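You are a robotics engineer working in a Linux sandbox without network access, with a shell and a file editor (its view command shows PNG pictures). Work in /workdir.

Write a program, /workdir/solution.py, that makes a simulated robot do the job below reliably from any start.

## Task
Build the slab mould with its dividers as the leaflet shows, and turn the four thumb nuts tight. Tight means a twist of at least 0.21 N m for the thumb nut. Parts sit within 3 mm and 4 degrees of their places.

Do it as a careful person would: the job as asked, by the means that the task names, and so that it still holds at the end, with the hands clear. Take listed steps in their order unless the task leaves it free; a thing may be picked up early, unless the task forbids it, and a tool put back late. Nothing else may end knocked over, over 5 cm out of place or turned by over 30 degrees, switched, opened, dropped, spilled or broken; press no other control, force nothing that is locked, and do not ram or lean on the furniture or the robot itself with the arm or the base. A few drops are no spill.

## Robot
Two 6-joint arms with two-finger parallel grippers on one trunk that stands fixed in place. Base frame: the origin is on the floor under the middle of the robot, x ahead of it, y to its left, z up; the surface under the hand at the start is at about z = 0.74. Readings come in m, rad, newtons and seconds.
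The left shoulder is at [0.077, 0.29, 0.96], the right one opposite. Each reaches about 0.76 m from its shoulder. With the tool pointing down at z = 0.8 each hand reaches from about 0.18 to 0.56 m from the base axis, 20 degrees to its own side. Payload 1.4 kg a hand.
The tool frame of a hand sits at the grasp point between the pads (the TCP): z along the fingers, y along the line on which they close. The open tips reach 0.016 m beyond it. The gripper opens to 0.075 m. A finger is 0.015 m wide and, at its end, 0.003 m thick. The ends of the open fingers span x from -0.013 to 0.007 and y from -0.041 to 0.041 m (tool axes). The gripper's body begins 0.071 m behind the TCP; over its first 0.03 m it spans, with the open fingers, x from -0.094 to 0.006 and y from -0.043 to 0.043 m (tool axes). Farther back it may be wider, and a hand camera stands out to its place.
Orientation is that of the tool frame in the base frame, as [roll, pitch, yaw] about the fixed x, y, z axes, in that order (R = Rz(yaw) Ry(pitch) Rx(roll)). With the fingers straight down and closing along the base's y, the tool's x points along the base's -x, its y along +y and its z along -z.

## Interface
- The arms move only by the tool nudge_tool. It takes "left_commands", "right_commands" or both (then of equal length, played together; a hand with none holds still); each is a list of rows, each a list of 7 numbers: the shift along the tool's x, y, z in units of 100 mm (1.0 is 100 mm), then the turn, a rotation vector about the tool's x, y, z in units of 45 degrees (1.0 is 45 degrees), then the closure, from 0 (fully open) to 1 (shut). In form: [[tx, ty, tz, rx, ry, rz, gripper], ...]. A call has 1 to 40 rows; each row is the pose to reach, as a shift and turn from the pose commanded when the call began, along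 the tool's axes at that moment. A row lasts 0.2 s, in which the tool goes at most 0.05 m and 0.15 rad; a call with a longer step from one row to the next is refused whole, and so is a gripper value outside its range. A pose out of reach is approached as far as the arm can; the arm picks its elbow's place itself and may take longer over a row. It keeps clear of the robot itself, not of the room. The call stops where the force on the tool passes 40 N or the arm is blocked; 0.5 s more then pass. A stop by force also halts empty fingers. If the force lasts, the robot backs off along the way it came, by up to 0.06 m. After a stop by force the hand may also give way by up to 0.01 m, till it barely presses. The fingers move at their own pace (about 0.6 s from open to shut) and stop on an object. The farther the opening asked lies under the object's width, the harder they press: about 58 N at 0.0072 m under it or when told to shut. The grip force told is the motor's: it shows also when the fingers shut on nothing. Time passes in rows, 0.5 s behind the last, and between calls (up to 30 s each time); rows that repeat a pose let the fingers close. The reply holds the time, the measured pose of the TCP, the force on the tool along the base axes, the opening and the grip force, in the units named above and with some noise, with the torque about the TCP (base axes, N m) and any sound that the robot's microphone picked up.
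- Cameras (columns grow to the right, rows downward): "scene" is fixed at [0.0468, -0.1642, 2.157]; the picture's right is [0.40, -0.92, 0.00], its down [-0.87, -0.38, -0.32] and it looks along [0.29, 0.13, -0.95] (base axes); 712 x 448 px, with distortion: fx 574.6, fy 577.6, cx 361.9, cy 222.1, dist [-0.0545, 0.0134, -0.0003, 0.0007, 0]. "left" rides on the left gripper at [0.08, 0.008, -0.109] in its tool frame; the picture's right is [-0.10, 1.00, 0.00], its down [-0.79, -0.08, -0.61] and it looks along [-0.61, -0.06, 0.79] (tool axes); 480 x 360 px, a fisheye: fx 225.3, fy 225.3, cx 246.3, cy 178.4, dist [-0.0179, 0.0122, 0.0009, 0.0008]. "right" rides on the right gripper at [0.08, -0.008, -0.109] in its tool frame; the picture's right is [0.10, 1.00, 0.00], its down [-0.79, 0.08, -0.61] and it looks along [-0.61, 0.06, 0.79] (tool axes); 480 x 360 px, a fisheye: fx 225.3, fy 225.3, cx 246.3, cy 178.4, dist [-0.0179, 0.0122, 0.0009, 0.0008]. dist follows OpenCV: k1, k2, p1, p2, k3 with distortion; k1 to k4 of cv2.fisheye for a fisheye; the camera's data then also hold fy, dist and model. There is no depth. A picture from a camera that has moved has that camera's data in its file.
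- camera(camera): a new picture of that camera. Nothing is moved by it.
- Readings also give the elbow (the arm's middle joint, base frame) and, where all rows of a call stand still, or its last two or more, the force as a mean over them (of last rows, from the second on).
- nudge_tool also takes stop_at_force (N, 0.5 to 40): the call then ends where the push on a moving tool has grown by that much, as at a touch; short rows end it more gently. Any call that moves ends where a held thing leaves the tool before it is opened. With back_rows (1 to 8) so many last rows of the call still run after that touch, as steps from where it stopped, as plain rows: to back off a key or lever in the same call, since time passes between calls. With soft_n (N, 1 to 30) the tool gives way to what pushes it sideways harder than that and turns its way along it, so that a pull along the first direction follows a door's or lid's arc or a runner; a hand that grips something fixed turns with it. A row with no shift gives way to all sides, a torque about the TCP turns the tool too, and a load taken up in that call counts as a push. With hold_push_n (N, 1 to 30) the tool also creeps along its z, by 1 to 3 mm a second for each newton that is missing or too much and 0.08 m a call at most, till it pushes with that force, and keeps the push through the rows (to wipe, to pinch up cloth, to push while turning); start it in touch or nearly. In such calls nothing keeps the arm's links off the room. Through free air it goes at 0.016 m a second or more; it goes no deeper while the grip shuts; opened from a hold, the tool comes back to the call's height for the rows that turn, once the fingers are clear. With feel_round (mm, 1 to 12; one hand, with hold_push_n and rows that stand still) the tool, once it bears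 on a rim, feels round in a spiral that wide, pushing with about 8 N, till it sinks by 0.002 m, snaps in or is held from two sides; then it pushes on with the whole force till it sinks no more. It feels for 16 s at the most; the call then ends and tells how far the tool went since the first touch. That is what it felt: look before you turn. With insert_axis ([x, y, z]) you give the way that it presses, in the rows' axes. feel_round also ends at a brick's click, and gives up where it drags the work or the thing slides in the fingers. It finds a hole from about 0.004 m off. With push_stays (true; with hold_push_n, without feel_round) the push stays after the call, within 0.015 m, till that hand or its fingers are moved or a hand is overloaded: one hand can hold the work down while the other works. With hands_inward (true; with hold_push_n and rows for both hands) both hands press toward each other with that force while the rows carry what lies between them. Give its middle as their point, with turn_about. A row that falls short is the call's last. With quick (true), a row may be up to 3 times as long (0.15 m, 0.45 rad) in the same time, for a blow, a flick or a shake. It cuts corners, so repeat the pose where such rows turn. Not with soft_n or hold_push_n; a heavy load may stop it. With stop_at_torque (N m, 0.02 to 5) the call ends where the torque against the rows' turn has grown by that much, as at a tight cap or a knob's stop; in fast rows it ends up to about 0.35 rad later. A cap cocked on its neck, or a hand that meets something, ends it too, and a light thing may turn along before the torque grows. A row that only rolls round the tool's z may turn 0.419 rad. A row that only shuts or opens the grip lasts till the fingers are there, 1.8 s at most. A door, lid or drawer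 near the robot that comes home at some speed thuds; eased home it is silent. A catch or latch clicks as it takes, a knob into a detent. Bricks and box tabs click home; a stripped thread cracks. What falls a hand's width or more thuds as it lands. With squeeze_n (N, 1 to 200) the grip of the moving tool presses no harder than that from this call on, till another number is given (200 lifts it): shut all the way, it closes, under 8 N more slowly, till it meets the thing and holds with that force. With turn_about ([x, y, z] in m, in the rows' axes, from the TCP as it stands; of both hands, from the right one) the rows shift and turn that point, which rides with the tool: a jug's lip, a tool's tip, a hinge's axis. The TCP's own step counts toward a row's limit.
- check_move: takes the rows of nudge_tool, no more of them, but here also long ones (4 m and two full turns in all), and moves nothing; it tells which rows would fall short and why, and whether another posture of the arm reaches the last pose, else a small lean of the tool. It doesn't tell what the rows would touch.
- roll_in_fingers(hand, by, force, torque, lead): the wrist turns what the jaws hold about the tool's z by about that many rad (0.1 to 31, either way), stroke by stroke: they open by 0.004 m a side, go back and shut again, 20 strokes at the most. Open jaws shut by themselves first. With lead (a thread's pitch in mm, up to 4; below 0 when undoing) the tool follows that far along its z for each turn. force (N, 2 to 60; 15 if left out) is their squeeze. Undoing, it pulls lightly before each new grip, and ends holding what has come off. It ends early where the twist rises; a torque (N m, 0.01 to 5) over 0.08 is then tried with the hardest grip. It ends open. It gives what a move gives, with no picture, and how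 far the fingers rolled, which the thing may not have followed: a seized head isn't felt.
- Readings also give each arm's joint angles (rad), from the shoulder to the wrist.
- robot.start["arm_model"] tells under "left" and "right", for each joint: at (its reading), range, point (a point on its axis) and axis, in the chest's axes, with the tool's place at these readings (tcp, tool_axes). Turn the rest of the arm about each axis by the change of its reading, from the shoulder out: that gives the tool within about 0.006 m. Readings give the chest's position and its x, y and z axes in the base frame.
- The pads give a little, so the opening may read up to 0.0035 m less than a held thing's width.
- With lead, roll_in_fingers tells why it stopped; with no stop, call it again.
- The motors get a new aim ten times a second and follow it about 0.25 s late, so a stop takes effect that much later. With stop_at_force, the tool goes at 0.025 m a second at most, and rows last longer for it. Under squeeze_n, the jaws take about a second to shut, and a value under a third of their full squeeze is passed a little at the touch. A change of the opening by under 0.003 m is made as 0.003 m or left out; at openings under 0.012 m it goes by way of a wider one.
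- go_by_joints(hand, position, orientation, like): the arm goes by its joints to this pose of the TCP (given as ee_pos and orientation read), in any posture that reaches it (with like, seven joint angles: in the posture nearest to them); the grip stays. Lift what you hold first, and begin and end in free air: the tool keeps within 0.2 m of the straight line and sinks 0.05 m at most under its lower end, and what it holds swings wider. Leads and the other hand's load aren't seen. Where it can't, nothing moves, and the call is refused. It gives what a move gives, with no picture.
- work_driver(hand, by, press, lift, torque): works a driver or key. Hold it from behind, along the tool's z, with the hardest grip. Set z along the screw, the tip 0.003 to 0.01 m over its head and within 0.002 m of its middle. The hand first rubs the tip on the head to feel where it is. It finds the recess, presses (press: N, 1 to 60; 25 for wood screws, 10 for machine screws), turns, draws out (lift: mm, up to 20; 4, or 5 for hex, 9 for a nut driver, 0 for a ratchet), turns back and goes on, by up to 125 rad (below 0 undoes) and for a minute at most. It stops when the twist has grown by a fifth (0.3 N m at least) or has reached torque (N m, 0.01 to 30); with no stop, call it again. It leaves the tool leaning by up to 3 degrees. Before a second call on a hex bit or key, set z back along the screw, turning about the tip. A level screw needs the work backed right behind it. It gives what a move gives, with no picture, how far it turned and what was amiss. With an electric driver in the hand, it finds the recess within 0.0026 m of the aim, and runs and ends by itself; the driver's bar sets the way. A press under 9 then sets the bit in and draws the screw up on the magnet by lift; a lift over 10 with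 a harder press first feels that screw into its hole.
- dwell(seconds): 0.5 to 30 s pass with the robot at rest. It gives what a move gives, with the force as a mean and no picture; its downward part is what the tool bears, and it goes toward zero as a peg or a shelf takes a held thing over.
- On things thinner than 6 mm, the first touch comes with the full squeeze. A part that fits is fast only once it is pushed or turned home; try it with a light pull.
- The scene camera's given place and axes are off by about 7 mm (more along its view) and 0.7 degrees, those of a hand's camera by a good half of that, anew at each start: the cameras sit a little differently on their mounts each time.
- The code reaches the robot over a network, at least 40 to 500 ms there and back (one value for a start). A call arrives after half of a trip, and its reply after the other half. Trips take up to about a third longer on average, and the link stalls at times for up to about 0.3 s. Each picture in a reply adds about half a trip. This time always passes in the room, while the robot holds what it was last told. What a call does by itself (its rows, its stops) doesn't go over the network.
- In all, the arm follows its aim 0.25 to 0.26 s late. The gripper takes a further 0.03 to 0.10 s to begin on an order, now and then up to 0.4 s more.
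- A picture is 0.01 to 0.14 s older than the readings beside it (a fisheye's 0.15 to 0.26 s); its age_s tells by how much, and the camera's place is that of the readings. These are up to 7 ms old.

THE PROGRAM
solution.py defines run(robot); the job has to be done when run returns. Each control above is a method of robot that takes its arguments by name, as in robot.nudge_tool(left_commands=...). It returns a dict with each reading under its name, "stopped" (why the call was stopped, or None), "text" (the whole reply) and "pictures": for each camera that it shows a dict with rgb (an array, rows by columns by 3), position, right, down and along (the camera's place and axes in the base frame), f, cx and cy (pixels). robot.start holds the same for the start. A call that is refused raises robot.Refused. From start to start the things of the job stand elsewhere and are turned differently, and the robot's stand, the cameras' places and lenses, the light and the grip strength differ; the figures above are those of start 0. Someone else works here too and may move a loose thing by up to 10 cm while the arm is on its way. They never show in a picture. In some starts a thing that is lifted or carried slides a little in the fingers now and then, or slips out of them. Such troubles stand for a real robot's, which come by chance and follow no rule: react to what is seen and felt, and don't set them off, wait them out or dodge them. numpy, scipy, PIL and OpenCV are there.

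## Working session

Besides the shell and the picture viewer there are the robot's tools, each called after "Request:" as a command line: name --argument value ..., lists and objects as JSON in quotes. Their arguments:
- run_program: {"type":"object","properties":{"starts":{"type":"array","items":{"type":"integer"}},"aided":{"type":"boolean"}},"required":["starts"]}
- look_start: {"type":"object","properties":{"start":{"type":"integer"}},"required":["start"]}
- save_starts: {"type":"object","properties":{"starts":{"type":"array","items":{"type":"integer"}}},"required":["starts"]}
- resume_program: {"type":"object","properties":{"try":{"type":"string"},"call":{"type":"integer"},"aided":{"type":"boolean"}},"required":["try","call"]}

Start 0 reads:
t: 0.0
left_ee_pos: [0.3088, 0.1262, 0.9843]
left_orientation: [-3.135, 0.0, 3.136]
left_wrist_force: [0.3, -0.5, -0.4]
left_ft_torque: [-0.02, 0.02, -0.03]
left_gripper_width: 0.0749
left_gripper_force: 0.1
left_joint angles: [0.534, 0.26, 0.0, 1.515, 1.365, 1.566, 0.529]
left_elbow: [0.135, 0.255, 1.2149]
right_ee_pos: [0.298, -0.153, 1.0284]
right_orientation: [-3.14, 0.005, -3.136]
right_wrist_force: [0.1, -0.3, -0.5]
right_ft_torque: [-0.01, 0.01, 0.02]
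right_gripper_width: 0.0749
right_gripper_force: 0.0
right_joint angles: [0.482, 0.19, 0.0, 1.422, 1.525, 1.574, 0.476]
right_elbow: [0.1219, -0.2681, 1.219]
chest position: [0.0003, 0.0003, 0.9598]
chest axes: [[1.0, 0.0, 0.0], [0.0, 1.0, 0.0], [0.0, 0.0, 1.0]]
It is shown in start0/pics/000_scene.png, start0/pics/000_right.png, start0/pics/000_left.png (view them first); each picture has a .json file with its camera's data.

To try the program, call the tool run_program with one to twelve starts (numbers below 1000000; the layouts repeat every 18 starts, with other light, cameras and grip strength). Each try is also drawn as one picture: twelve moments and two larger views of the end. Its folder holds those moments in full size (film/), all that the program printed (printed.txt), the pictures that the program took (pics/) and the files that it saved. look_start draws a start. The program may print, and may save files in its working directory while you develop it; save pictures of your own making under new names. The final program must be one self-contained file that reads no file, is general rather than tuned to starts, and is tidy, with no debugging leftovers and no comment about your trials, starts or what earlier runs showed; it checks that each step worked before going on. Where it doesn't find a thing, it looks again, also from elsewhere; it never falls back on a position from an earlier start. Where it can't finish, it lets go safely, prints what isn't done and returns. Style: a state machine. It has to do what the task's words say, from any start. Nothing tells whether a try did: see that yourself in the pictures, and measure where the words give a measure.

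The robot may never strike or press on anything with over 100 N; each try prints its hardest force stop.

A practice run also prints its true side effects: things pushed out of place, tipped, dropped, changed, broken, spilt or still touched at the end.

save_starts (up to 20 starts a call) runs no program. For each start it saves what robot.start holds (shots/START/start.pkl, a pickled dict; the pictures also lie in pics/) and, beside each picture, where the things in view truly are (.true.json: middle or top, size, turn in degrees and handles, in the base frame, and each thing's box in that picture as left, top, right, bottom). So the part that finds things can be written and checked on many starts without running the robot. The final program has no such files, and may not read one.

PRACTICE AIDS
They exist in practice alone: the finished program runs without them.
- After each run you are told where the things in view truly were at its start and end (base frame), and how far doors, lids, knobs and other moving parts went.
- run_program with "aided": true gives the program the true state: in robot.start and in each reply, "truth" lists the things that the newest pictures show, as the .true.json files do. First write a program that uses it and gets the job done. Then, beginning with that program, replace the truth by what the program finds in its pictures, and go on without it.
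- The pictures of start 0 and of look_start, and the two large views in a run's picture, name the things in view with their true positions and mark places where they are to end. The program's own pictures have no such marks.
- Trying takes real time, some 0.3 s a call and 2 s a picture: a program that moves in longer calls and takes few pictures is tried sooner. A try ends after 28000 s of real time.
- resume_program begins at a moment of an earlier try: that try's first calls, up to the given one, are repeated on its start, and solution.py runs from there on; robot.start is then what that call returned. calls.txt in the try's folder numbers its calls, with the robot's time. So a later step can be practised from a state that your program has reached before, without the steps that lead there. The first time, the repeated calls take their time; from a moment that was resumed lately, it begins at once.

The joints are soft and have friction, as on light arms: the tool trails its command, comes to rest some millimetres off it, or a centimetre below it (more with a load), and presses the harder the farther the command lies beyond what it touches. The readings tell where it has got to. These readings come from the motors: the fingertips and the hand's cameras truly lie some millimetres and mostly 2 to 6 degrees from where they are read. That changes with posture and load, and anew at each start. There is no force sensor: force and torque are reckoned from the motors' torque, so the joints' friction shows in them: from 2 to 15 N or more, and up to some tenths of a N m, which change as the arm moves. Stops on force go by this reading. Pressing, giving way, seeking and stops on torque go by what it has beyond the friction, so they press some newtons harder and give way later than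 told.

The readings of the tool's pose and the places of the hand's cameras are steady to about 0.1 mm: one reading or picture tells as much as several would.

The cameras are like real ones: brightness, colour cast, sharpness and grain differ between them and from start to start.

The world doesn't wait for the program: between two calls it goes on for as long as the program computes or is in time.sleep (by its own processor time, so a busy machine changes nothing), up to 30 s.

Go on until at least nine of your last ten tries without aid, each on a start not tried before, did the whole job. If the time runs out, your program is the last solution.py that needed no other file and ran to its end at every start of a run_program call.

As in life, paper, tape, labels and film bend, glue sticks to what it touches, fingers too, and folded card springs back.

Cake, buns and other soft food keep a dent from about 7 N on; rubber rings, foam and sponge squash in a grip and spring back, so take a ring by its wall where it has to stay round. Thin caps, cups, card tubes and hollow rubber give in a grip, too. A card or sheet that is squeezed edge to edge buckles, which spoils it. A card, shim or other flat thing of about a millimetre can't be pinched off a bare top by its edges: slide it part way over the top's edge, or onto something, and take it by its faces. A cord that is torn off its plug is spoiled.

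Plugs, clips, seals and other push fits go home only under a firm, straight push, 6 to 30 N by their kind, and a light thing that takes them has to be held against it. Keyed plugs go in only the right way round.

```bash
cd /workdir; ls -laR . | head -50; cat start0/pics/*.json; nproc; python3 -V
```

```text
.:
total 16
drwxr-xr-x  4 agent agent 4096 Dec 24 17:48 .
drwxr-xr-x 22 root  root  4096 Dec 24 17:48 ..
drwxr-xr-x  2 agent agent 4096 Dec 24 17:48 pics
drwxr-xr-x  3 agent agent 4096 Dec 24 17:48 start0

./pics:
total 8
drwxr-xr-x 2 agent agent 4096 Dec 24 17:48 .
drwxr-xr-x 4 agent agent 4096 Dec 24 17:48 ..

./start0:
total 12
drwxr-xr-x 3 agent agent 4096 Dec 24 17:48 .
drwxr-xr-x 4 agent agent 4096 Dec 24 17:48 ..
drwxr-xr-x 2 agent agent 4096 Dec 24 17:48 pics

./start0/pics:
total 1008
drwxr-xr-x 2 agent agent   4096 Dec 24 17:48 .
drwxr-xr-x 3 agent agent   4096 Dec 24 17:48 ..
-rw-r--r-- 1 agent agent    274 Jan  1  1970 000_left.json
-rw-r--r-- 1 agent agent 259616 Jan  1  1970 000_left.png
-rw-r--r-- 1 agent agent    275 Jan  1  1970 000_right.json
-rw-r--r-- 1 agent agent 274048 Jan  1  1970 000_right.png
-rw-r--r-- 1 agent agent    275 Jan  1  1970 000_scene.json
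-rw-r--r-- 1 agent agent 472013 Jan  1  1970 000_scene.png
{"position": [0.2285, 0.1353, 1.0927], "right": [0.1029, 0.9947, -0.006], "down": [0.7864, -0.0776, 0.6128], "along": [0.609, -0.0678, -0.7903], "f": 225.3, "cx": 246.3, "cy": 178.4, "fy": 225.3, "dist": [-0.0179, 0.0122, 0.0009, 0.0008], "model": "fisheye", "age_s": 0.231}{"position": [0.2182, -0.1622, 1.137], "right": [-0.1024, 0.9947, -0.0025], "down": [0.7833, 0.0822, 0.6161], "along": [0.6131, 0.0612, -0.7876], "f": 225.3, "cx": 246.3, "cy": 178.4, "fy": 225.3, "dist": [-0.0179, 0.0122, 0.0009, 0.0008], "model": "fisheye", "age_s": 0.161}{"position": [0.0468, -0.1642, 2.157], "right": [0.3968, -0.9179, 0.0], "down": [-0.8699, -0.376, -0.3192], "along": [0.293, 0.1266, -0.9477], "f": 574.6, "cx": 361.9, "cy": 222.1, "fy": 577.6, "dist": [-0.0545, 0.0134, -0.0003, 0.0007, 0], "model": "radial", "age_s": 0.106}2
Python 3.13.15
```

View /workdir/start0/pics/000_scene.png

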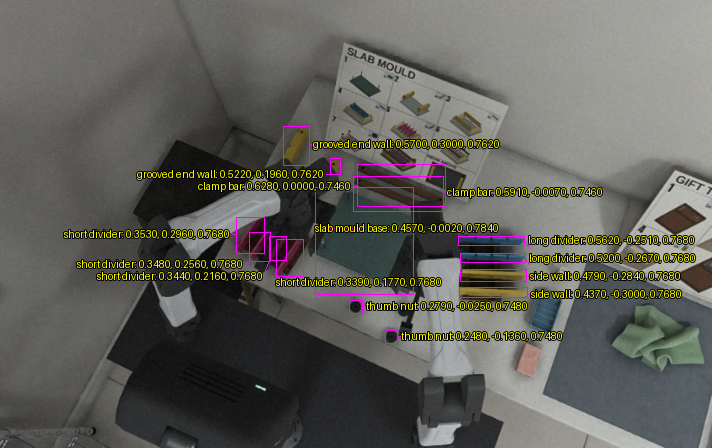

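View /workdir/start0/pics/000_right.png

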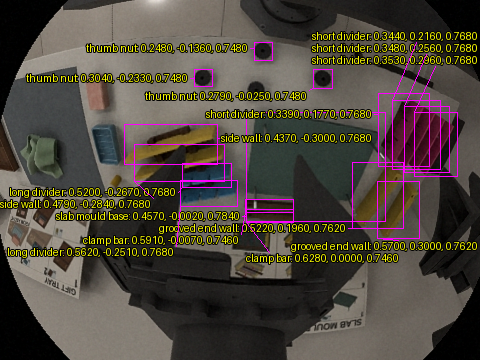

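View /workdir/start0/pics/000_left.png

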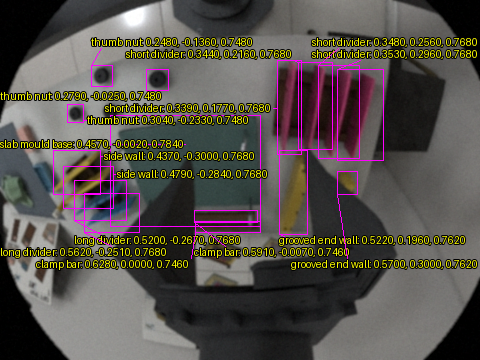

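Request:
save_starts --starts '[0,1,2,3,4,5,6,7,8,9,10,11,12,13,14,15,16,17]'

```text
shots/0: start.pkl, pics/000_scene.true.json, pics/000_right.true.json, pics/000_left.true.json
shots/1: start.pkl, pics/000_scene.true.json, pics/000_right.true.json, pics/000_left.true.json
shots/2: start.pkl, pics/000_scene.true.json, pics/000_right.true.json, pics/000_left.true.json
shots/3: start.pkl, pics/000_scene.true.json, pics/000_right.true.json, pics/000_left.true.json
shots/4: start.pkl, pics/000_scene.true.json, pics/000_right.true.json, pics/000_left.true.json
shots/5: start.pkl, pics/000_scene.true.json, pics/000_right.true.json, pics/000_left.true.json
shots/6: start.pkl, pics/000_scene.true.json, pics/000_right.true.json, pics/000_left.true.json
shots/7: start.pkl, pics/000_scene.true.json, pics/000_right.true.json, pics/000_left.true.json
shots/8: start.pkl, pics/000_scene.true.json, pics/000_right.true.json, pics/000_left.true.json
shots/9: start.pkl, pics/000_scene.true.json, pics/000_right.true.json, pics/000_left.true.json
shots/10: start.pkl, pics/000_scene.true.json, pics/000_right.true.json, pics/000_left.true.json
shots/11: start.pkl, pics/000_scene.true.json, pics/000_right.true.json, pics/000_left.true.json
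shots/12: start.pkl, pics/000_scene.true.json, pics/000_right.true.json, pics/000_left.true.json
shots/13: start.pkl, pics/000_scene.true.json, pics/000_right.true.json, pics/000_left.true.json
shots/14: start.pkl, pics/000_scene.true.json, pics/000_right.true.json, pics/000_left.true.json
shots/15: start.pkl, pics/000_scene.true.json, pics/000_right.true.json, pics/000_left.true.json
shots/16: start.pkl, pics/000_scene.true.json, pics/000_right.true.json, pics/000_left.true.json
shots/17: start.pkl, pics/000_scene.true.json, pics/000_right.true.json, pics/000_left.true.json
```

Request:
look_start --start 1

```text
t: 0.0
left_ee_pos: [0.2897, 0.4133, 0.9831]
left_orientation: [3.137, -0.007, -3.138]
left_wrist_force: [0.4, 1.0, 0.8]
left_ft_torque: [-0.02, -0.03, -0.01]
left_gripper_width: 0.075
left_gripper_force: 0.1
left_joint angles: [-0.389, 0.096, 0.0, 1.714, 1.337, 1.58, -0.386]
left_elbow: [0.102, 0.317, 1.223]
right_ee_pos: [0.3296, -0.2175, 0.9843]
right_orientation: [3.134, 0.002, -3.136]
right_wrist_force: [0.6, 1.6, 0.0]
right_ft_torque: [0.01, 0.01, 0.01]
right_gripper_width: 0.075
right_gripper_force: 0.0
right_joint angles: [0.255, 0.195, 0.0, 1.593, 1.349, 1.566, 0.25]
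right_elbow: [0.1289, -0.282, 1.2189]
chest position: [-0.0001, 0.0001, 0.96]
chest axes: [[1.0, 0.0, 0.0], [0.0, 1.0, 0.0], [0.0, 0.0, 1.0]]
pictures: runs/002_start1/pics/000_scene.png, runs/002_start1/pics/000_right.png, runs/002_start1/pics/000_left.png
```

```bash
cd /workdir; ls shots/0 shots/0/pics; python3 -c "
import json
for c in ['scene','left','right']:
    d=json.load(open(f'shots/0/pics/000_{c}.true.json'))
    print(c)
    for t in (d if isinstance(d,list) else d.items()): print('  ',t)
import pickle
s=pickle.load(open('shots/0/start.pkl','rb'))
for k,v in s.items():
    if k=='pictures':
        for c,p in v.items(): print(c,{a:(b if a!='rgb' else b.shape) for a,b in p.items()})
    else: print(k,v)
"
```

```text
shots/0:
pics
start.pkl

shots/0/pics:
000_left.json
000_left.png
000_left.true.json
000_right.json
000_right.png
000_right.true.json
000_scene.json
000_scene.png
000_scene.true.json
scene
   ('time_s', 0.0)
   ('things', [{'name': 'slab mould base', 'centre': [0.457, -0.002, 0.784], 'size': [0.262, 0.19, 0.089], 'yaw': -90.0, 'tilt': 0, 'foot_top_z': [0.74, 0.829], 'box': [315, 187, 413, 294]}, {'name': 'grooved end wall', 'centre': [0.522, 0.196, 0.762], 'size': [0.176, 0.023, 0.045], 'yaw': 170.0, 'tilt': 0, 'foot_top_z': [0.74, 0.785], 'box': [330, 158, 340, 174]}, {'name': 'side wall', 'centre': [0.437, -0.3, 0.768], 'size': [0.205, 0.008, 0.045], 'yaw': -69.0, 'tilt': 0, 'foot_top_z': [0.746, 0.791], 'box': [459, 287, 527, 297]}, {'name': 'long divider', 'centre': [0.52, -0.267, 0.768], 'size': [0.205, 0.004, 0.045], 'yaw': -69.0, 'tilt': 0, 'foot_top_z': [0.746, 0.791], 'box': [460, 253, 525, 262]}, {'name': 'clamp bar', 'centre': [0.591, -0.007, 0.746], 'size': [0.248, 0.018, 0.012], 'yaw': -89.0, 'tilt': 0, 'foot_top_z': [0.74, 0.752],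 'box': [353, 176, 443, 211]}, {'name': 'grooved end wall', 'centre': [0.57, 0.3, 0.762], 'size': [0.176, 0.023, 0.045], 'yaw': -179.0, 'tilt': 0, 'foot_top_z': [0.74, 0.785], 'box': [283, 126, 309, 165]}, {'name': 'side wall', 'centre': [0.479, -0.284, 0.768], 'size': [0.205, 0.008, 0.045], 'yaw': -69.0, 'tilt': 0, 'foot_top_z': [0.746, 0.791], 'box': [460, 269, 526, 281]}, {'name': 'long divider', 'centre': [0.562, -0.251, 0.768], 'size': [0.205, 0.004, 0.045], 'yaw': -69.0, 'tilt': 0, 'foot_top_z': [0.746, 0.791], 'box': [458, 236, 524, 245]}, {'name': 'clamp bar', 'centre': [0.628, 0.0, 0.746], 'size': [0.248, 0.018, 0.012], 'yaw': -90.0, 'tilt': 0, 'foot_top_z': [0.74, 0.752], 'box': [357, 164, 445, 206]}, {'name': 'short divider', 'centre': [0.353, 0.296, 0.768], 'size': [0.139, 0.004, 0.045], 'yaw': -7.0, 'tilt': 0, 'foot_top_z': [0.746, 0.791], 'box': [236, 217, 264, 253]}, {'name': 'short divider', 'centre': [0.348, 0.256, 0.768], 'size': [0.139, 0.004, 0.045], 'yaw': -7.0, 'tilt': 0, 'foot_top_z': [0.746, 0.791], 'box': [249, 232, 270, 261]}, {'name': 'short divider', 'centre': [0.344, 0.216, 0.768], 'size': [0.139, 0.004, 0.045], 'yaw': -7.0, 'tilt': 0, 'foot_top_z': [0.746, 0.791], 'box': [269, 236, 286, 260]}, {'name': 'short divider', 'centre': [0.339, 0.177, 0.768], 'size': [0.139, 0.004, 0.045], 'yaw': -7.0, 'tilt': 0, 'foot_top_z': [0.746, 0.791], 'box': [276, 239, 303, 276]}, {'name': 'thumb nut', 'centre': [0.279, -0.025, 0.748], 'size': [0.028, 0.028, 0.016], 'yaw': -43.0, 'tilt': 0, 'foot_top_z': [0.74, 0.756], 'box': [349, 300, 362, 313]}, {'name': 'thumb nut', 'centre': [0.304, -0.233, 0.748], 'size': [0.028, 0.028, 0.016], 'yaw': -83.0, 'tilt': 0, 'foot_top_z': [0.74, 0.756]}, {'name': 'thumb nut', 'centre': [0.248, -0.136, 0.748], 'size': [0.028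, 0.028, 0.016], 'yaw': -173.0, 'tilt': 0, 'foot_top_z': [0.74, 0.756], 'box': [385, 330, 397, 343]}])
left
   ('time_s', 0.0)
   ('things', [{'name': 'slab mould base', 'centre': [0.457, -0.002, 0.784], 'size': [0.262, 0.19, 0.089], 'yaw': -90.0, 'tilt': 0, 'foot_top_z': [0.74, 0.829], 'box': [110, 115, 260, 226]}, {'name': 'grooved end wall', 'centre': [0.522, 0.196, 0.762], 'size': [0.176, 0.023, 0.045], 'yaw': 170.0, 'tilt': 0, 'foot_top_z': [0.74, 0.785], 'box': [279, 150, 307, 234]}, {'name': 'side wall', 'centre': [0.437, -0.3, 0.768], 'size': [0.205, 0.008, 0.045], 'yaw': -69.0, 'tilt': 0, 'foot_top_z': [0.746, 0.791], 'box': [53, 150, 100, 194]}, {'name': 'long divider', 'centre': [0.52, -0.267, 0.768], 'size': [0.205, 0.004, 0.045], 'yaw': -69.0, 'tilt': 0, 'foot_top_z': [0.746, 0.791], 'box': [74, 180, 126, 220]}, {'name': 'clamp bar', 'centre': [0.591, -0.007, 0.746], 'size': [0.248, 0.018, 0.012], 'yaw': -89.0, 'tilt': 0, 'foot_top_z': [0.74, 0.752], 'box': [194, 210, 257, 222]}, {'name': 'grooved end wall', 'centre': [0.57, 0.3, 0.762], 'size': [0.176, 0.023, 0.045], 'yaw': -179.0, 'tilt': 0, 'foot_top_z': [0.74, 0.785], 'box': [337, 171, 357, 194]}, {'name': 'side wall', 'centre': [0.479, -0.284, 0.768], 'size': [0.205, 0.008, 0.045], 'yaw': -69.0, 'tilt': 0, 'foot_top_z': [0.746, 0.791], 'box': [63, 166, 113, 208]}, {'name': 'long divider', 'centre': [0.562, -0.251, 0.768], 'size': [0.205, 0.004, 0.045], 'yaw': -69.0, 'tilt': 0, 'foot_top_z': [0.746, 0.791], 'box': [84, 193, 139, 232]}, {'name': 'clamp bar', 'centre': [0.628, 0.0, 0.746], 'size': [0.248, 0.018, 0.012], 'yaw': -90.0, 'tilt': 0, 'foot_top_z': [0.74, 0.752], 'box': [195, 221, 260, 232]}, {'name': 'short divider', 'centre': [0.353, 0.296, 0.768], 'size': [0.139, 0.004, 0.045], 'yaw': -7.0, 'tilt':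 0, 'foot_top_z': [0.746, 0.791], 'box': [337, 69, 383, 160]}, {'name': 'short divider', 'centre': [0.348, 0.256, 0.768], 'size': [0.139, 0.004, 0.045], 'yaw': -7.0, 'tilt': 0, 'foot_top_z': [0.746, 0.791], 'box': [318, 65, 359, 158]}, {'name': 'short divider', 'centre': [0.344, 0.216, 0.768], 'size': [0.139, 0.004, 0.045], 'yaw': -7.0, 'tilt': 0, 'foot_top_z': [0.746, 0.791], 'box': [298, 62, 332, 149]}, {'name': 'short divider', 'centre': [0.339, 0.177, 0.768], 'size': [0.139, 0.004, 0.045], 'yaw': -7.0, 'tilt': 0, 'foot_top_z': [0.746, 0.791], 'box': [277, 60, 301, 154]}, {'name': 'thumb nut', 'centre': [0.279, -0.025, 0.748], 'size': [0.028, 0.028, 0.016], 'yaw': -43.0, 'tilt': 0, 'foot_top_z': [0.74, 0.756], 'box': [146, 69, 168, 90]}, {'name': 'thumb nut', 'centre': [0.304, -0.233, 0.748], 'size': [0.028, 0.028, 0.016], 'yaw': -83.0, 'tilt': 0, 'foot_top_z': [0.74, 0.756], 'box': [67, 104, 83, 122]}, {'name': 'thumb nut', 'centre': [0.248, -0.136, 0.748], 'size': [0.028, 0.028, 0.016], 'yaw': -173.0, 'tilt': 0, 'foot_top_z': [0.74, 0.756], 'box': [91, 65, 112, 86]}])
right
   ('time_s', 0.0)
   ('things', [{'name': 'slab mould base', 'centre': [0.457, -0.002, 0.784], 'size': [0.262, 0.19, 0.089], 'yaw': -90.0, 'tilt': 0, 'foot_top_z': [0.74, 0.829], 'box': [246, 112, 385, 221]}, {'name': 'grooved end wall', 'centre': [0.522, 0.196, 0.762], 'size': [0.176, 0.023, 0.045], 'yaw': 170.0, 'tilt': 0, 'foot_top_z': [0.74, 0.785], 'box': [352, 162, 403, 228]}, {'name': 'side wall', 'centre': [0.437, -0.3, 0.768], 'size': [0.205, 0.008, 0.045], 'yaw': -69.0, 'tilt': 0, 'foot_top_z': [0.746, 0.791], 'box': [124, 124, 217, 164]}, {'name': 'long divider', 'centre': [0.52, -0.267, 0.768], 'size': [0.205, 0.004, 0.045], 'yaw': -69.0, 'tilt': 0, 'foot_top_z': [0.746, 0.791], 'box':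 [182, 163, 231, 187]}, {'name': 'clamp bar', 'centre': [0.591, -0.007, 0.746], 'size': [0.248, 0.018, 0.012], 'yaw': -89.0, 'tilt': 0, 'foot_top_z': [0.74, 0.752], 'box': [245, 199, 293, 212]}, {'name': 'grooved end wall', 'centre': [0.57, 0.3, 0.762], 'size': [0.176, 0.023, 0.045], 'yaw': -179.0, 'tilt': 0, 'foot_top_z': [0.74, 0.785], 'box': [377, 181, 419, 238]}, {'name': 'side wall', 'centre': [0.479, -0.284, 0.768], 'size': [0.205, 0.008, 0.045], 'yaw': -69.0, 'tilt': 0, 'foot_top_z': [0.746, 0.791], 'box': [134, 144, 224, 181]}, {'name': 'long divider', 'centre': [0.562, -0.251, 0.768], 'size': [0.205, 0.004, 0.045], 'yaw': -69.0, 'tilt': 0, 'foot_top_z': [0.746, 0.791], 'box': [180, 180, 237, 206]}, {'name': 'clamp bar', 'centre': [0.628, 0.0, 0.746], 'size': [0.248, 0.018, 0.012], 'yaw': -90.0, 'tilt': 0, 'foot_top_z': [0.74, 0.752], 'box': [246, 209, 293, 222]}, {'name': 'short divider', 'centre': [0.353, 0.296, 0.768], 'size': [0.139, 0.004, 0.045], 'yaw': -7.0, 'tilt': 0, 'foot_top_z': [0.746, 0.791], 'box': [414, 112, 457, 176]}, {'name': 'short divider', 'centre': [0.348, 0.256, 0.768], 'size': [0.139, 0.004, 0.045], 'yaw': -7.0, 'tilt': 0, 'foot_top_z': [0.746, 0.791], 'box': [404, 106, 449, 172]}, {'name': 'short divider', 'centre': [0.344, 0.216, 0.768], 'size': [0.139, 0.004, 0.045], 'yaw': -7.0, 'tilt': 0, 'foot_top_z': [0.746, 0.791], 'box': [392, 100, 440, 169]}, {'name': 'short divider', 'centre': [0.339, 0.177, 0.768], 'size': [0.139, 0.004, 0.045], 'yaw': -7.0, 'tilt': 0, 'foot_top_z': [0.746, 0.791], 'box': [378, 93, 429, 166]}, {'name': 'thumb nut', 'centre': [0.279, -0.025, 0.748], 'size': [0.028, 0.028, 0.016], 'yaw': -43.0, 'tilt': 0, 'foot_top_z': [0.74, 0.756], 'box': [313, 69, 332, 88]}, {'name': 'thumb nut', 'centre': [0.304, -0.233, 0.748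], 'size': [0.028, 0.028, 0.016], 'yaw': -83.0, 'tilt': 0, 'foot_top_z': [0.74, 0.756], 'box': [194, 69, 212, 86]}, {'name': 'thumb nut', 'centre': [0.248, -0.136, 0.748], 'size': [0.028, 0.028, 0.016], 'yaw': -173.0, 'tilt': 0, 'foot_top_z': [0.74, 0.756], 'box': [254, 42, 272, 60]}])
stopped None
text t: 0.0
left_ee_pos: [0.3088, 0.1262, 0.9843]
left_orientation: [-3.135, 0.0, 3.136]
left_wrist_force: [0.3, -0.5, -0.4]
left_ft_torque: [-0.02, 0.02, -0.03]
left_gripper_width: 0.0749
left_gripper_force: 0.1
left_joint angles: [0.534, 0.26, 0.0, 1.515, 1.365, 1.566, 0.529]
left_elbow: [0.135, 0.255, 1.2149]
right_ee_pos: [0.298, -0.153, 1.0284]
right_orientation: [-3.14, 0.005, -3.136]
right_wrist_force: [0.1, -0.3, -0.5]
right_ft_torque: [-0.01, 0.01, 0.02]
right_gripper_width: 0.0749
right_gripper_force: 0.0
right_joint angles: [0.482, 0.19, 0.0, 1.422, 1.525, 1.574, 0.476]
right_elbow: [0.1219, -0.2681, 1.219]
chest position: [0.0003, 0.0003, 0.9598]
chest axes: [[1.0, 0.0, 0.0], [0.0, 1.0, 0.0], [0.0, 0.0, 1.0]]
t 0.0
left_ee_pos [0.3088, 0.1262, 0.9843]
left_orientation [-3.135, 0.0, 3.136]
left_wrist_force [0.3, -0.5, -0.4]
left_ft_torque [-0.02, 0.02, -0.03]
left_gripper_width 0.0749
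left_gripper_force 0.1
left_joint angles [0.534, 0.26, 0.0, 1.515, 1.365, 1.566, 0.529]
left_elbow [0.135, 0.255, 1.2149]
right_ee_pos [0.298, -0.153, 1.0284]
right_orientation [-3.14, 0.005, -3.136]
right_wrist_force [0.1, -0.3, -0.5]
right_ft_torque [-0.01, 0.01, 0.02]
right_gripper_width 0.0749
right_gripper_force 0.0
right_joint angles [0.482, 0.19, 0.0, 1.422, 1.525, 1.574, 0.476]
right_elbow [0.1219, -0.2681, 1.219]
chest position [0.0003, 0.0003, 0.9598]
chest axes [[1.0, 0.0, 0.0], [0.0, 1.0, 0.0], [0.0, 0.0, 1.0]]
scene {'position': array([ 0.0468, -0.1642,  2.157 ]), 'right': array([ 0.3968, -0.9179,  0.    ]), 'down': array([-0.8699, -0.376 , -0.3192]), 'along': array([ 0.293 ,  0.1266, -0.9477]), 'f': 574.6, 'cx': 361.9, 'cy': 222.1, 'fy': 577.6, 'dist': array([-0.0545,  0.0134, -0.0003,  0.0007,  0.    ]), 'model': 'radial', 'age_s': 0.106, 'rgb': (448, 712, 3)}
right {'position': array([ 0.2182, -0.1622,  1.137 ]), 'right': array([-0.1024,  0.9947, -0.0025]), 'down': array([0.7833, 0.0822, 0.6161]), 'along': array([ 0.6131,  0.0612, -0.7876]), 'f': 225.3, 'cx': 246.3, 'cy': 178.4, 'fy': 225.3, 'dist': array([-0.0179,  0.0122,  0.0009,  0.0008]), 'model': 'fisheye', 'age_s': 0.161, 'rgb': (360, 480, 3)}
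left {'position': array([0.2285, 0.1353, 1.0927]), 'right': array([ 0.1029,  0.9947, -0.006 ]), 'down': array([ 0.7864, -0.0776,  0.6128]), 'along': array([ 0.609 , -0.0678, -0.7903]), 'f': 225.3, 'cx': 246.3, 'cy': 178.4, 'fy': 225.3, 'dist': array([-0.0179,  0.0122,  0.0009,  0.0008]), 'model': 'fisheye', 'age_s': 0.231, 'rgb': (360, 480, 3)}
arm_model {'left': {'at': [0.53372, 0.25936, 0.0, 1.51442, 1.3645, 1.56573, 0.52866], 'range': [[-2.58309, 3.01942], [-1.53589, 2.05949], [0.0, 0.0], [0.03491, 3.05433], [-1.53589, 1.53589], [0.03491, 3.10669], [-2.05949, 2.05949]], 'point': [[0.06, 0.3, -0.0409], [0.0772, 0.2898, 0.0], [0.0772, 0.2898, 0.0], [0.1355, 0.2554, 0.2552], [0.3525, 0.1271, 0.2646], [0.3867, 0.1069, 0.1907], [0.3527, 0.1268, 0.1553]], 'axis': [[0.0, 0.0, -1.0], [0.5087, 0.861, 0.0], [0.0, 0.0, 0.0], [0.5087, 0.861, 0.0], [0.5087, 0.861, 0.0], [0.8609, -0.5087, 0.0034], [-0.0003, 0.0061, 1.0]], 'slides': [False, False, False, False, False, False, False], 'tcp': [0.3088, 0.1262, 0.0242], 'tool_axes': [[-1.0, 0.005, -0.0004], [0.005, 1.0, -0.0061], [0.0003, -0.0061, -1.0]]}, 'right': {'at': [0.48241, 0.18954, 0.0, 1.42297, 1.52489, 1.57464, 0.477], 'range': [[-2.58309, 3.01942], [-1.53589, 2.05949], [0.0, 0.0], [0.03491, 3.05433], [-1.53589, 1.53589], [0.03491, 3.10669], [-2.05949, 2.05949]], 'point': [[0.06, -0.3, -0.0409], [0.0777, -0.2907, 0.0], [0.0777, -0.2907, 0.0], [0.1218, -0.2676, 0.2593], [0.3408, -0.1529, 0.309], [0.3761, -0.1344, 0.2351], [0.3413, -0.1528, 0.1997]], 'axis': [[0.0, 0.0, 1.0], [-0.464, 0.8859, 0.0], [0.0, 0.0, 0.0], [-0.464, 0.8859, 0.0], [-0.464, 0.8859, 0.0], [-0.8858, -0.464, -0.0042], [0.0055, -0.0015, -1.0]], 'slides': [False, False, False, False, False, False, False], 'tcp': [0.298, -0.1532, 0.0684], 'tool_axes': [[-1.0, -0.0054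, -0.0055], [-0.0054, 1.0, -0.0015], [0.0055, -0.0015, -1.0]]}}
```

View /workdir/runs/002_start1/pics/000_scene.png

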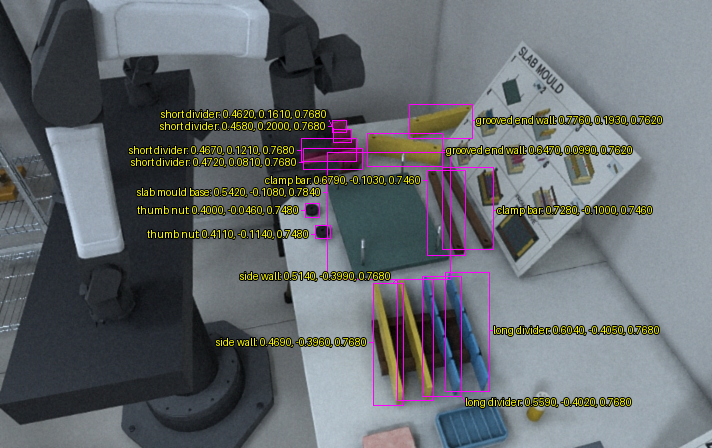

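```bash
cd /workdir; mkdir -p v; cat > mont.py <<'E'
import sys,cv2,numpy as np
def mont(ims,cols,out=None):
    h=max(i.shape[0] for i in ims); w=max(i.shape[1] for i in ims)
    rows=(len(ims)+cols-1)//cols
    M=np.zeros((rows*h,cols*w,3),np.uint8)
    for k,i in enumerate(ims):
        M[(k//cols)*h:(k//cols)*h+i.shape[0],(k%cols)*w:(k%cols)*w+i.shape[1]]=i
    if out: cv2.imwrite(out,M)
    return M
if __name__=='__main__':
    out,cols,scale=sys.argv[1],int(sys.argv[2]),float(sys.argv[3])
    ims=[]
    for f in sys.argv[4:]:
        i=cv2.imread(f); i=cv2.resize(i,None,fx=scale,fy=scale,interpolation=cv2.INTER_CUBIC if scale>1 else cv2.INTER_AREA)
        cv2.putText(i,f[-28:],(3,12),0,0.4,(0,255,255),1); ims.append(i)
    mont(ims,cols,out)
E
python3 mont.py v/a.png 3 0.9 shots/{0,1,2,3,4,5,6,7,8}/pics/000_scene.png
python3 mont.py v/b.png 3 0.9 shots/{9,10,11,12,13,14,15,16,17}/pics/000_scene.png
python3 - <<'E'
import pickle,json,numpy as np
for s in range(18):
    d=pickle.load(open(f'shots/{s}/start.pkl','rb'))
    p=d['pictures']
    print(s,'L',d['left_ee_pos'],'R',d['right_ee_pos'],'chest',d['chest position'],'scene',p['scene']['position'],p['scene']['f'],p['scene']['rgb'].shape,'hand',p['left']['f'],p['left']['rgb'].shape,p['left']['model'],p['right']['f'])
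E
```

```text
0 L [0.3088, 0.1262, 0.9843] R [0.298, -0.153, 1.0284] chest [0.0003, 0.0003, 0.9598] scene [ 0.0468 -0.1642  2.157 ] 574.6 (448, 712, 3) hand 225.3 (360, 480, 3) fisheye 225.3
1 L [0.2897, 0.4133, 0.9831] R [0.3296, -0.2175, 0.9843] chest [-0.0001, 0.0001, 0.96] scene [ 0.3246 -0.8138  1.4821] 495.3 (448, 712, 3) hand 225.3 (360, 480, 3) fisheye 225.3
2 L [0.2686, 0.4503, 1.0295] R [0.2533, -0.4729, 0.9834] chest [0.0002, -0.0, 0.96] scene [ 0.1086 -0.1307  1.8119] 447.4 (448, 712, 3) hand 225.3 (360, 480, 3) fisheye 225.3
3 L [0.2931, 0.4084, 0.9819] R [0.3216, -0.2845, 1.0079] chest [0.0001, 0.0001, 0.9601] scene [0.1411 0.1071 1.8028] 442.6 (448, 712, 3) hand 225.3 (360, 480, 3) fisheye 225.3
4 L [0.2875, 0.4253, 0.9834] R [0.33, -0.2165, 0.9843] chest [-0.0002, -0.0003, 0.96] scene [ 0.2292 -0.1808  1.8301] 465.2 (448, 712, 3) hand 225.3 (360, 480, 3) fisheye 225.3
5 L [0.293, 0.1599, 0.9844] R [0.3152, -0.1102, 0.9846] chest [-0.0, -0.0, 0.96] scene [0.3186 0.0374 1.827 ] 574.6 (448, 712, 3) hand 225.3 (360, 480, 3) fisheye 225.3
6 L [0.2605, 0.0809, 1.0147] R [0.3337, -0.2109, 0.9847] chest [-0.0002, -0.0001, 0.9599] scene [ 0.0392 -0.0764  1.7355] 574.6 (448, 712, 3) hand 225.3 (360, 480, 3) fisheye 225.3
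7 L [0.3004, 0.1449, 0.9843] R [0.3166, -0.106, 0.9846] chest [-0.0, -0.0001, 0.96] scene [0.0761 0.6254 1.5222] 574.6 (448, 712, 3) hand 225.3 (360, 480, 3) fisheye 225.3
8 L [0.2985, 0.3946, 0.9804] R [0.3412, -0.2435, 0.9844] chest [0.0, 0.0, 0.96] scene [ 0.2716 -0.3223  1.8074] 442.1 (448, 712, 3) hand 225.3 (360, 480, 3) fisheye 225.3
9 L [0.2817, 0.4315, 0.9839] R [0.3206, -0.2311, 0.9843] chest [0.0001, -0.0, 0.9601] scene [0.1875 0.2289 1.801 ] 443.9 (448, 712, 3) hand 225.3 (360, 480, 3) fisheye 225.3
10 L [0.2811, 0.4294, 0.9818] R [0.328, -0.2195, 0.9842] chest [0.0, -0.0001, 0.96] scene [0.2046 0.2237 1.7723] 428.8 (448, 712, 3) hand 225.3 (360, 480, 3) fisheye 225.3
11 L [0.3211, 0.231, 0.9842] R [0.2991, -0.393, 0.9815] chest [0.0001, -0.0, 0.9599] scene [ 0.1098 -0.1916  1.8125] 509.2 (448, 712, 3) hand 225.3 (360, 480, 3) fisheye 225.3
12 L [0.2692, 0.0532, 0.984] R [0.3144, -0.2377, 1.0121] chest [0.0002, -0.0002, 0.96] scene [ 0.2572 -0.2377  1.8057] 477.5 (448, 712, 3) hand 225.3 (360, 480, 3) fisheye 225.3
13 L [0.3131, 0.1185, 0.9843] R [0.2892, -0.1677, 0.9842] chest [0.0, 0.0001, 0.96] scene [ 0.1474 -0.8451  1.261 ] 555.6 (448, 712, 3) hand 225.3 (360, 480, 3) fisheye 225.3
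14 L [0.2735, 0.4426, 0.9819] R [0.356, -0.2297, 0.9843] chest [0.0, -0.0001, 0.9598] scene [0.2671 0.1801 1.8176] 404.6 (448, 712, 3) hand 225.3 (360, 480, 3) fisheye 225.3
15 L [0.2971, 0.4014, 0.9829] R [0.3271, -0.2209, 0.9842] chest [0.0001, -0.0001, 0.9599] scene [ 0.0278 -0.2874  2.1135] 574.6 (448, 712, 3) hand 225.3 (360, 480, 3) fisheye 225.3
16 L [0.2983, 0.3949, 0.9832] R [0.3236, -0.2264, 0.9844] chest [-0.0001, 0.0, 0.9599] scene [0.2106 0.251  1.7788] 415.0 (448, 712, 3) hand 225.3 (360, 480, 3) fisheye 225.3
17 L [0.264, 0.0694, 0.9844] R [0.3404, -0.1998, 0.9843] chest [0.0, 0.0001, 0.9601] scene [ 0.21   -0.1334  1.7886] 574.6 (448, 712, 3) hand 225.3 (360, 480, 3) fisheye 225.3
```

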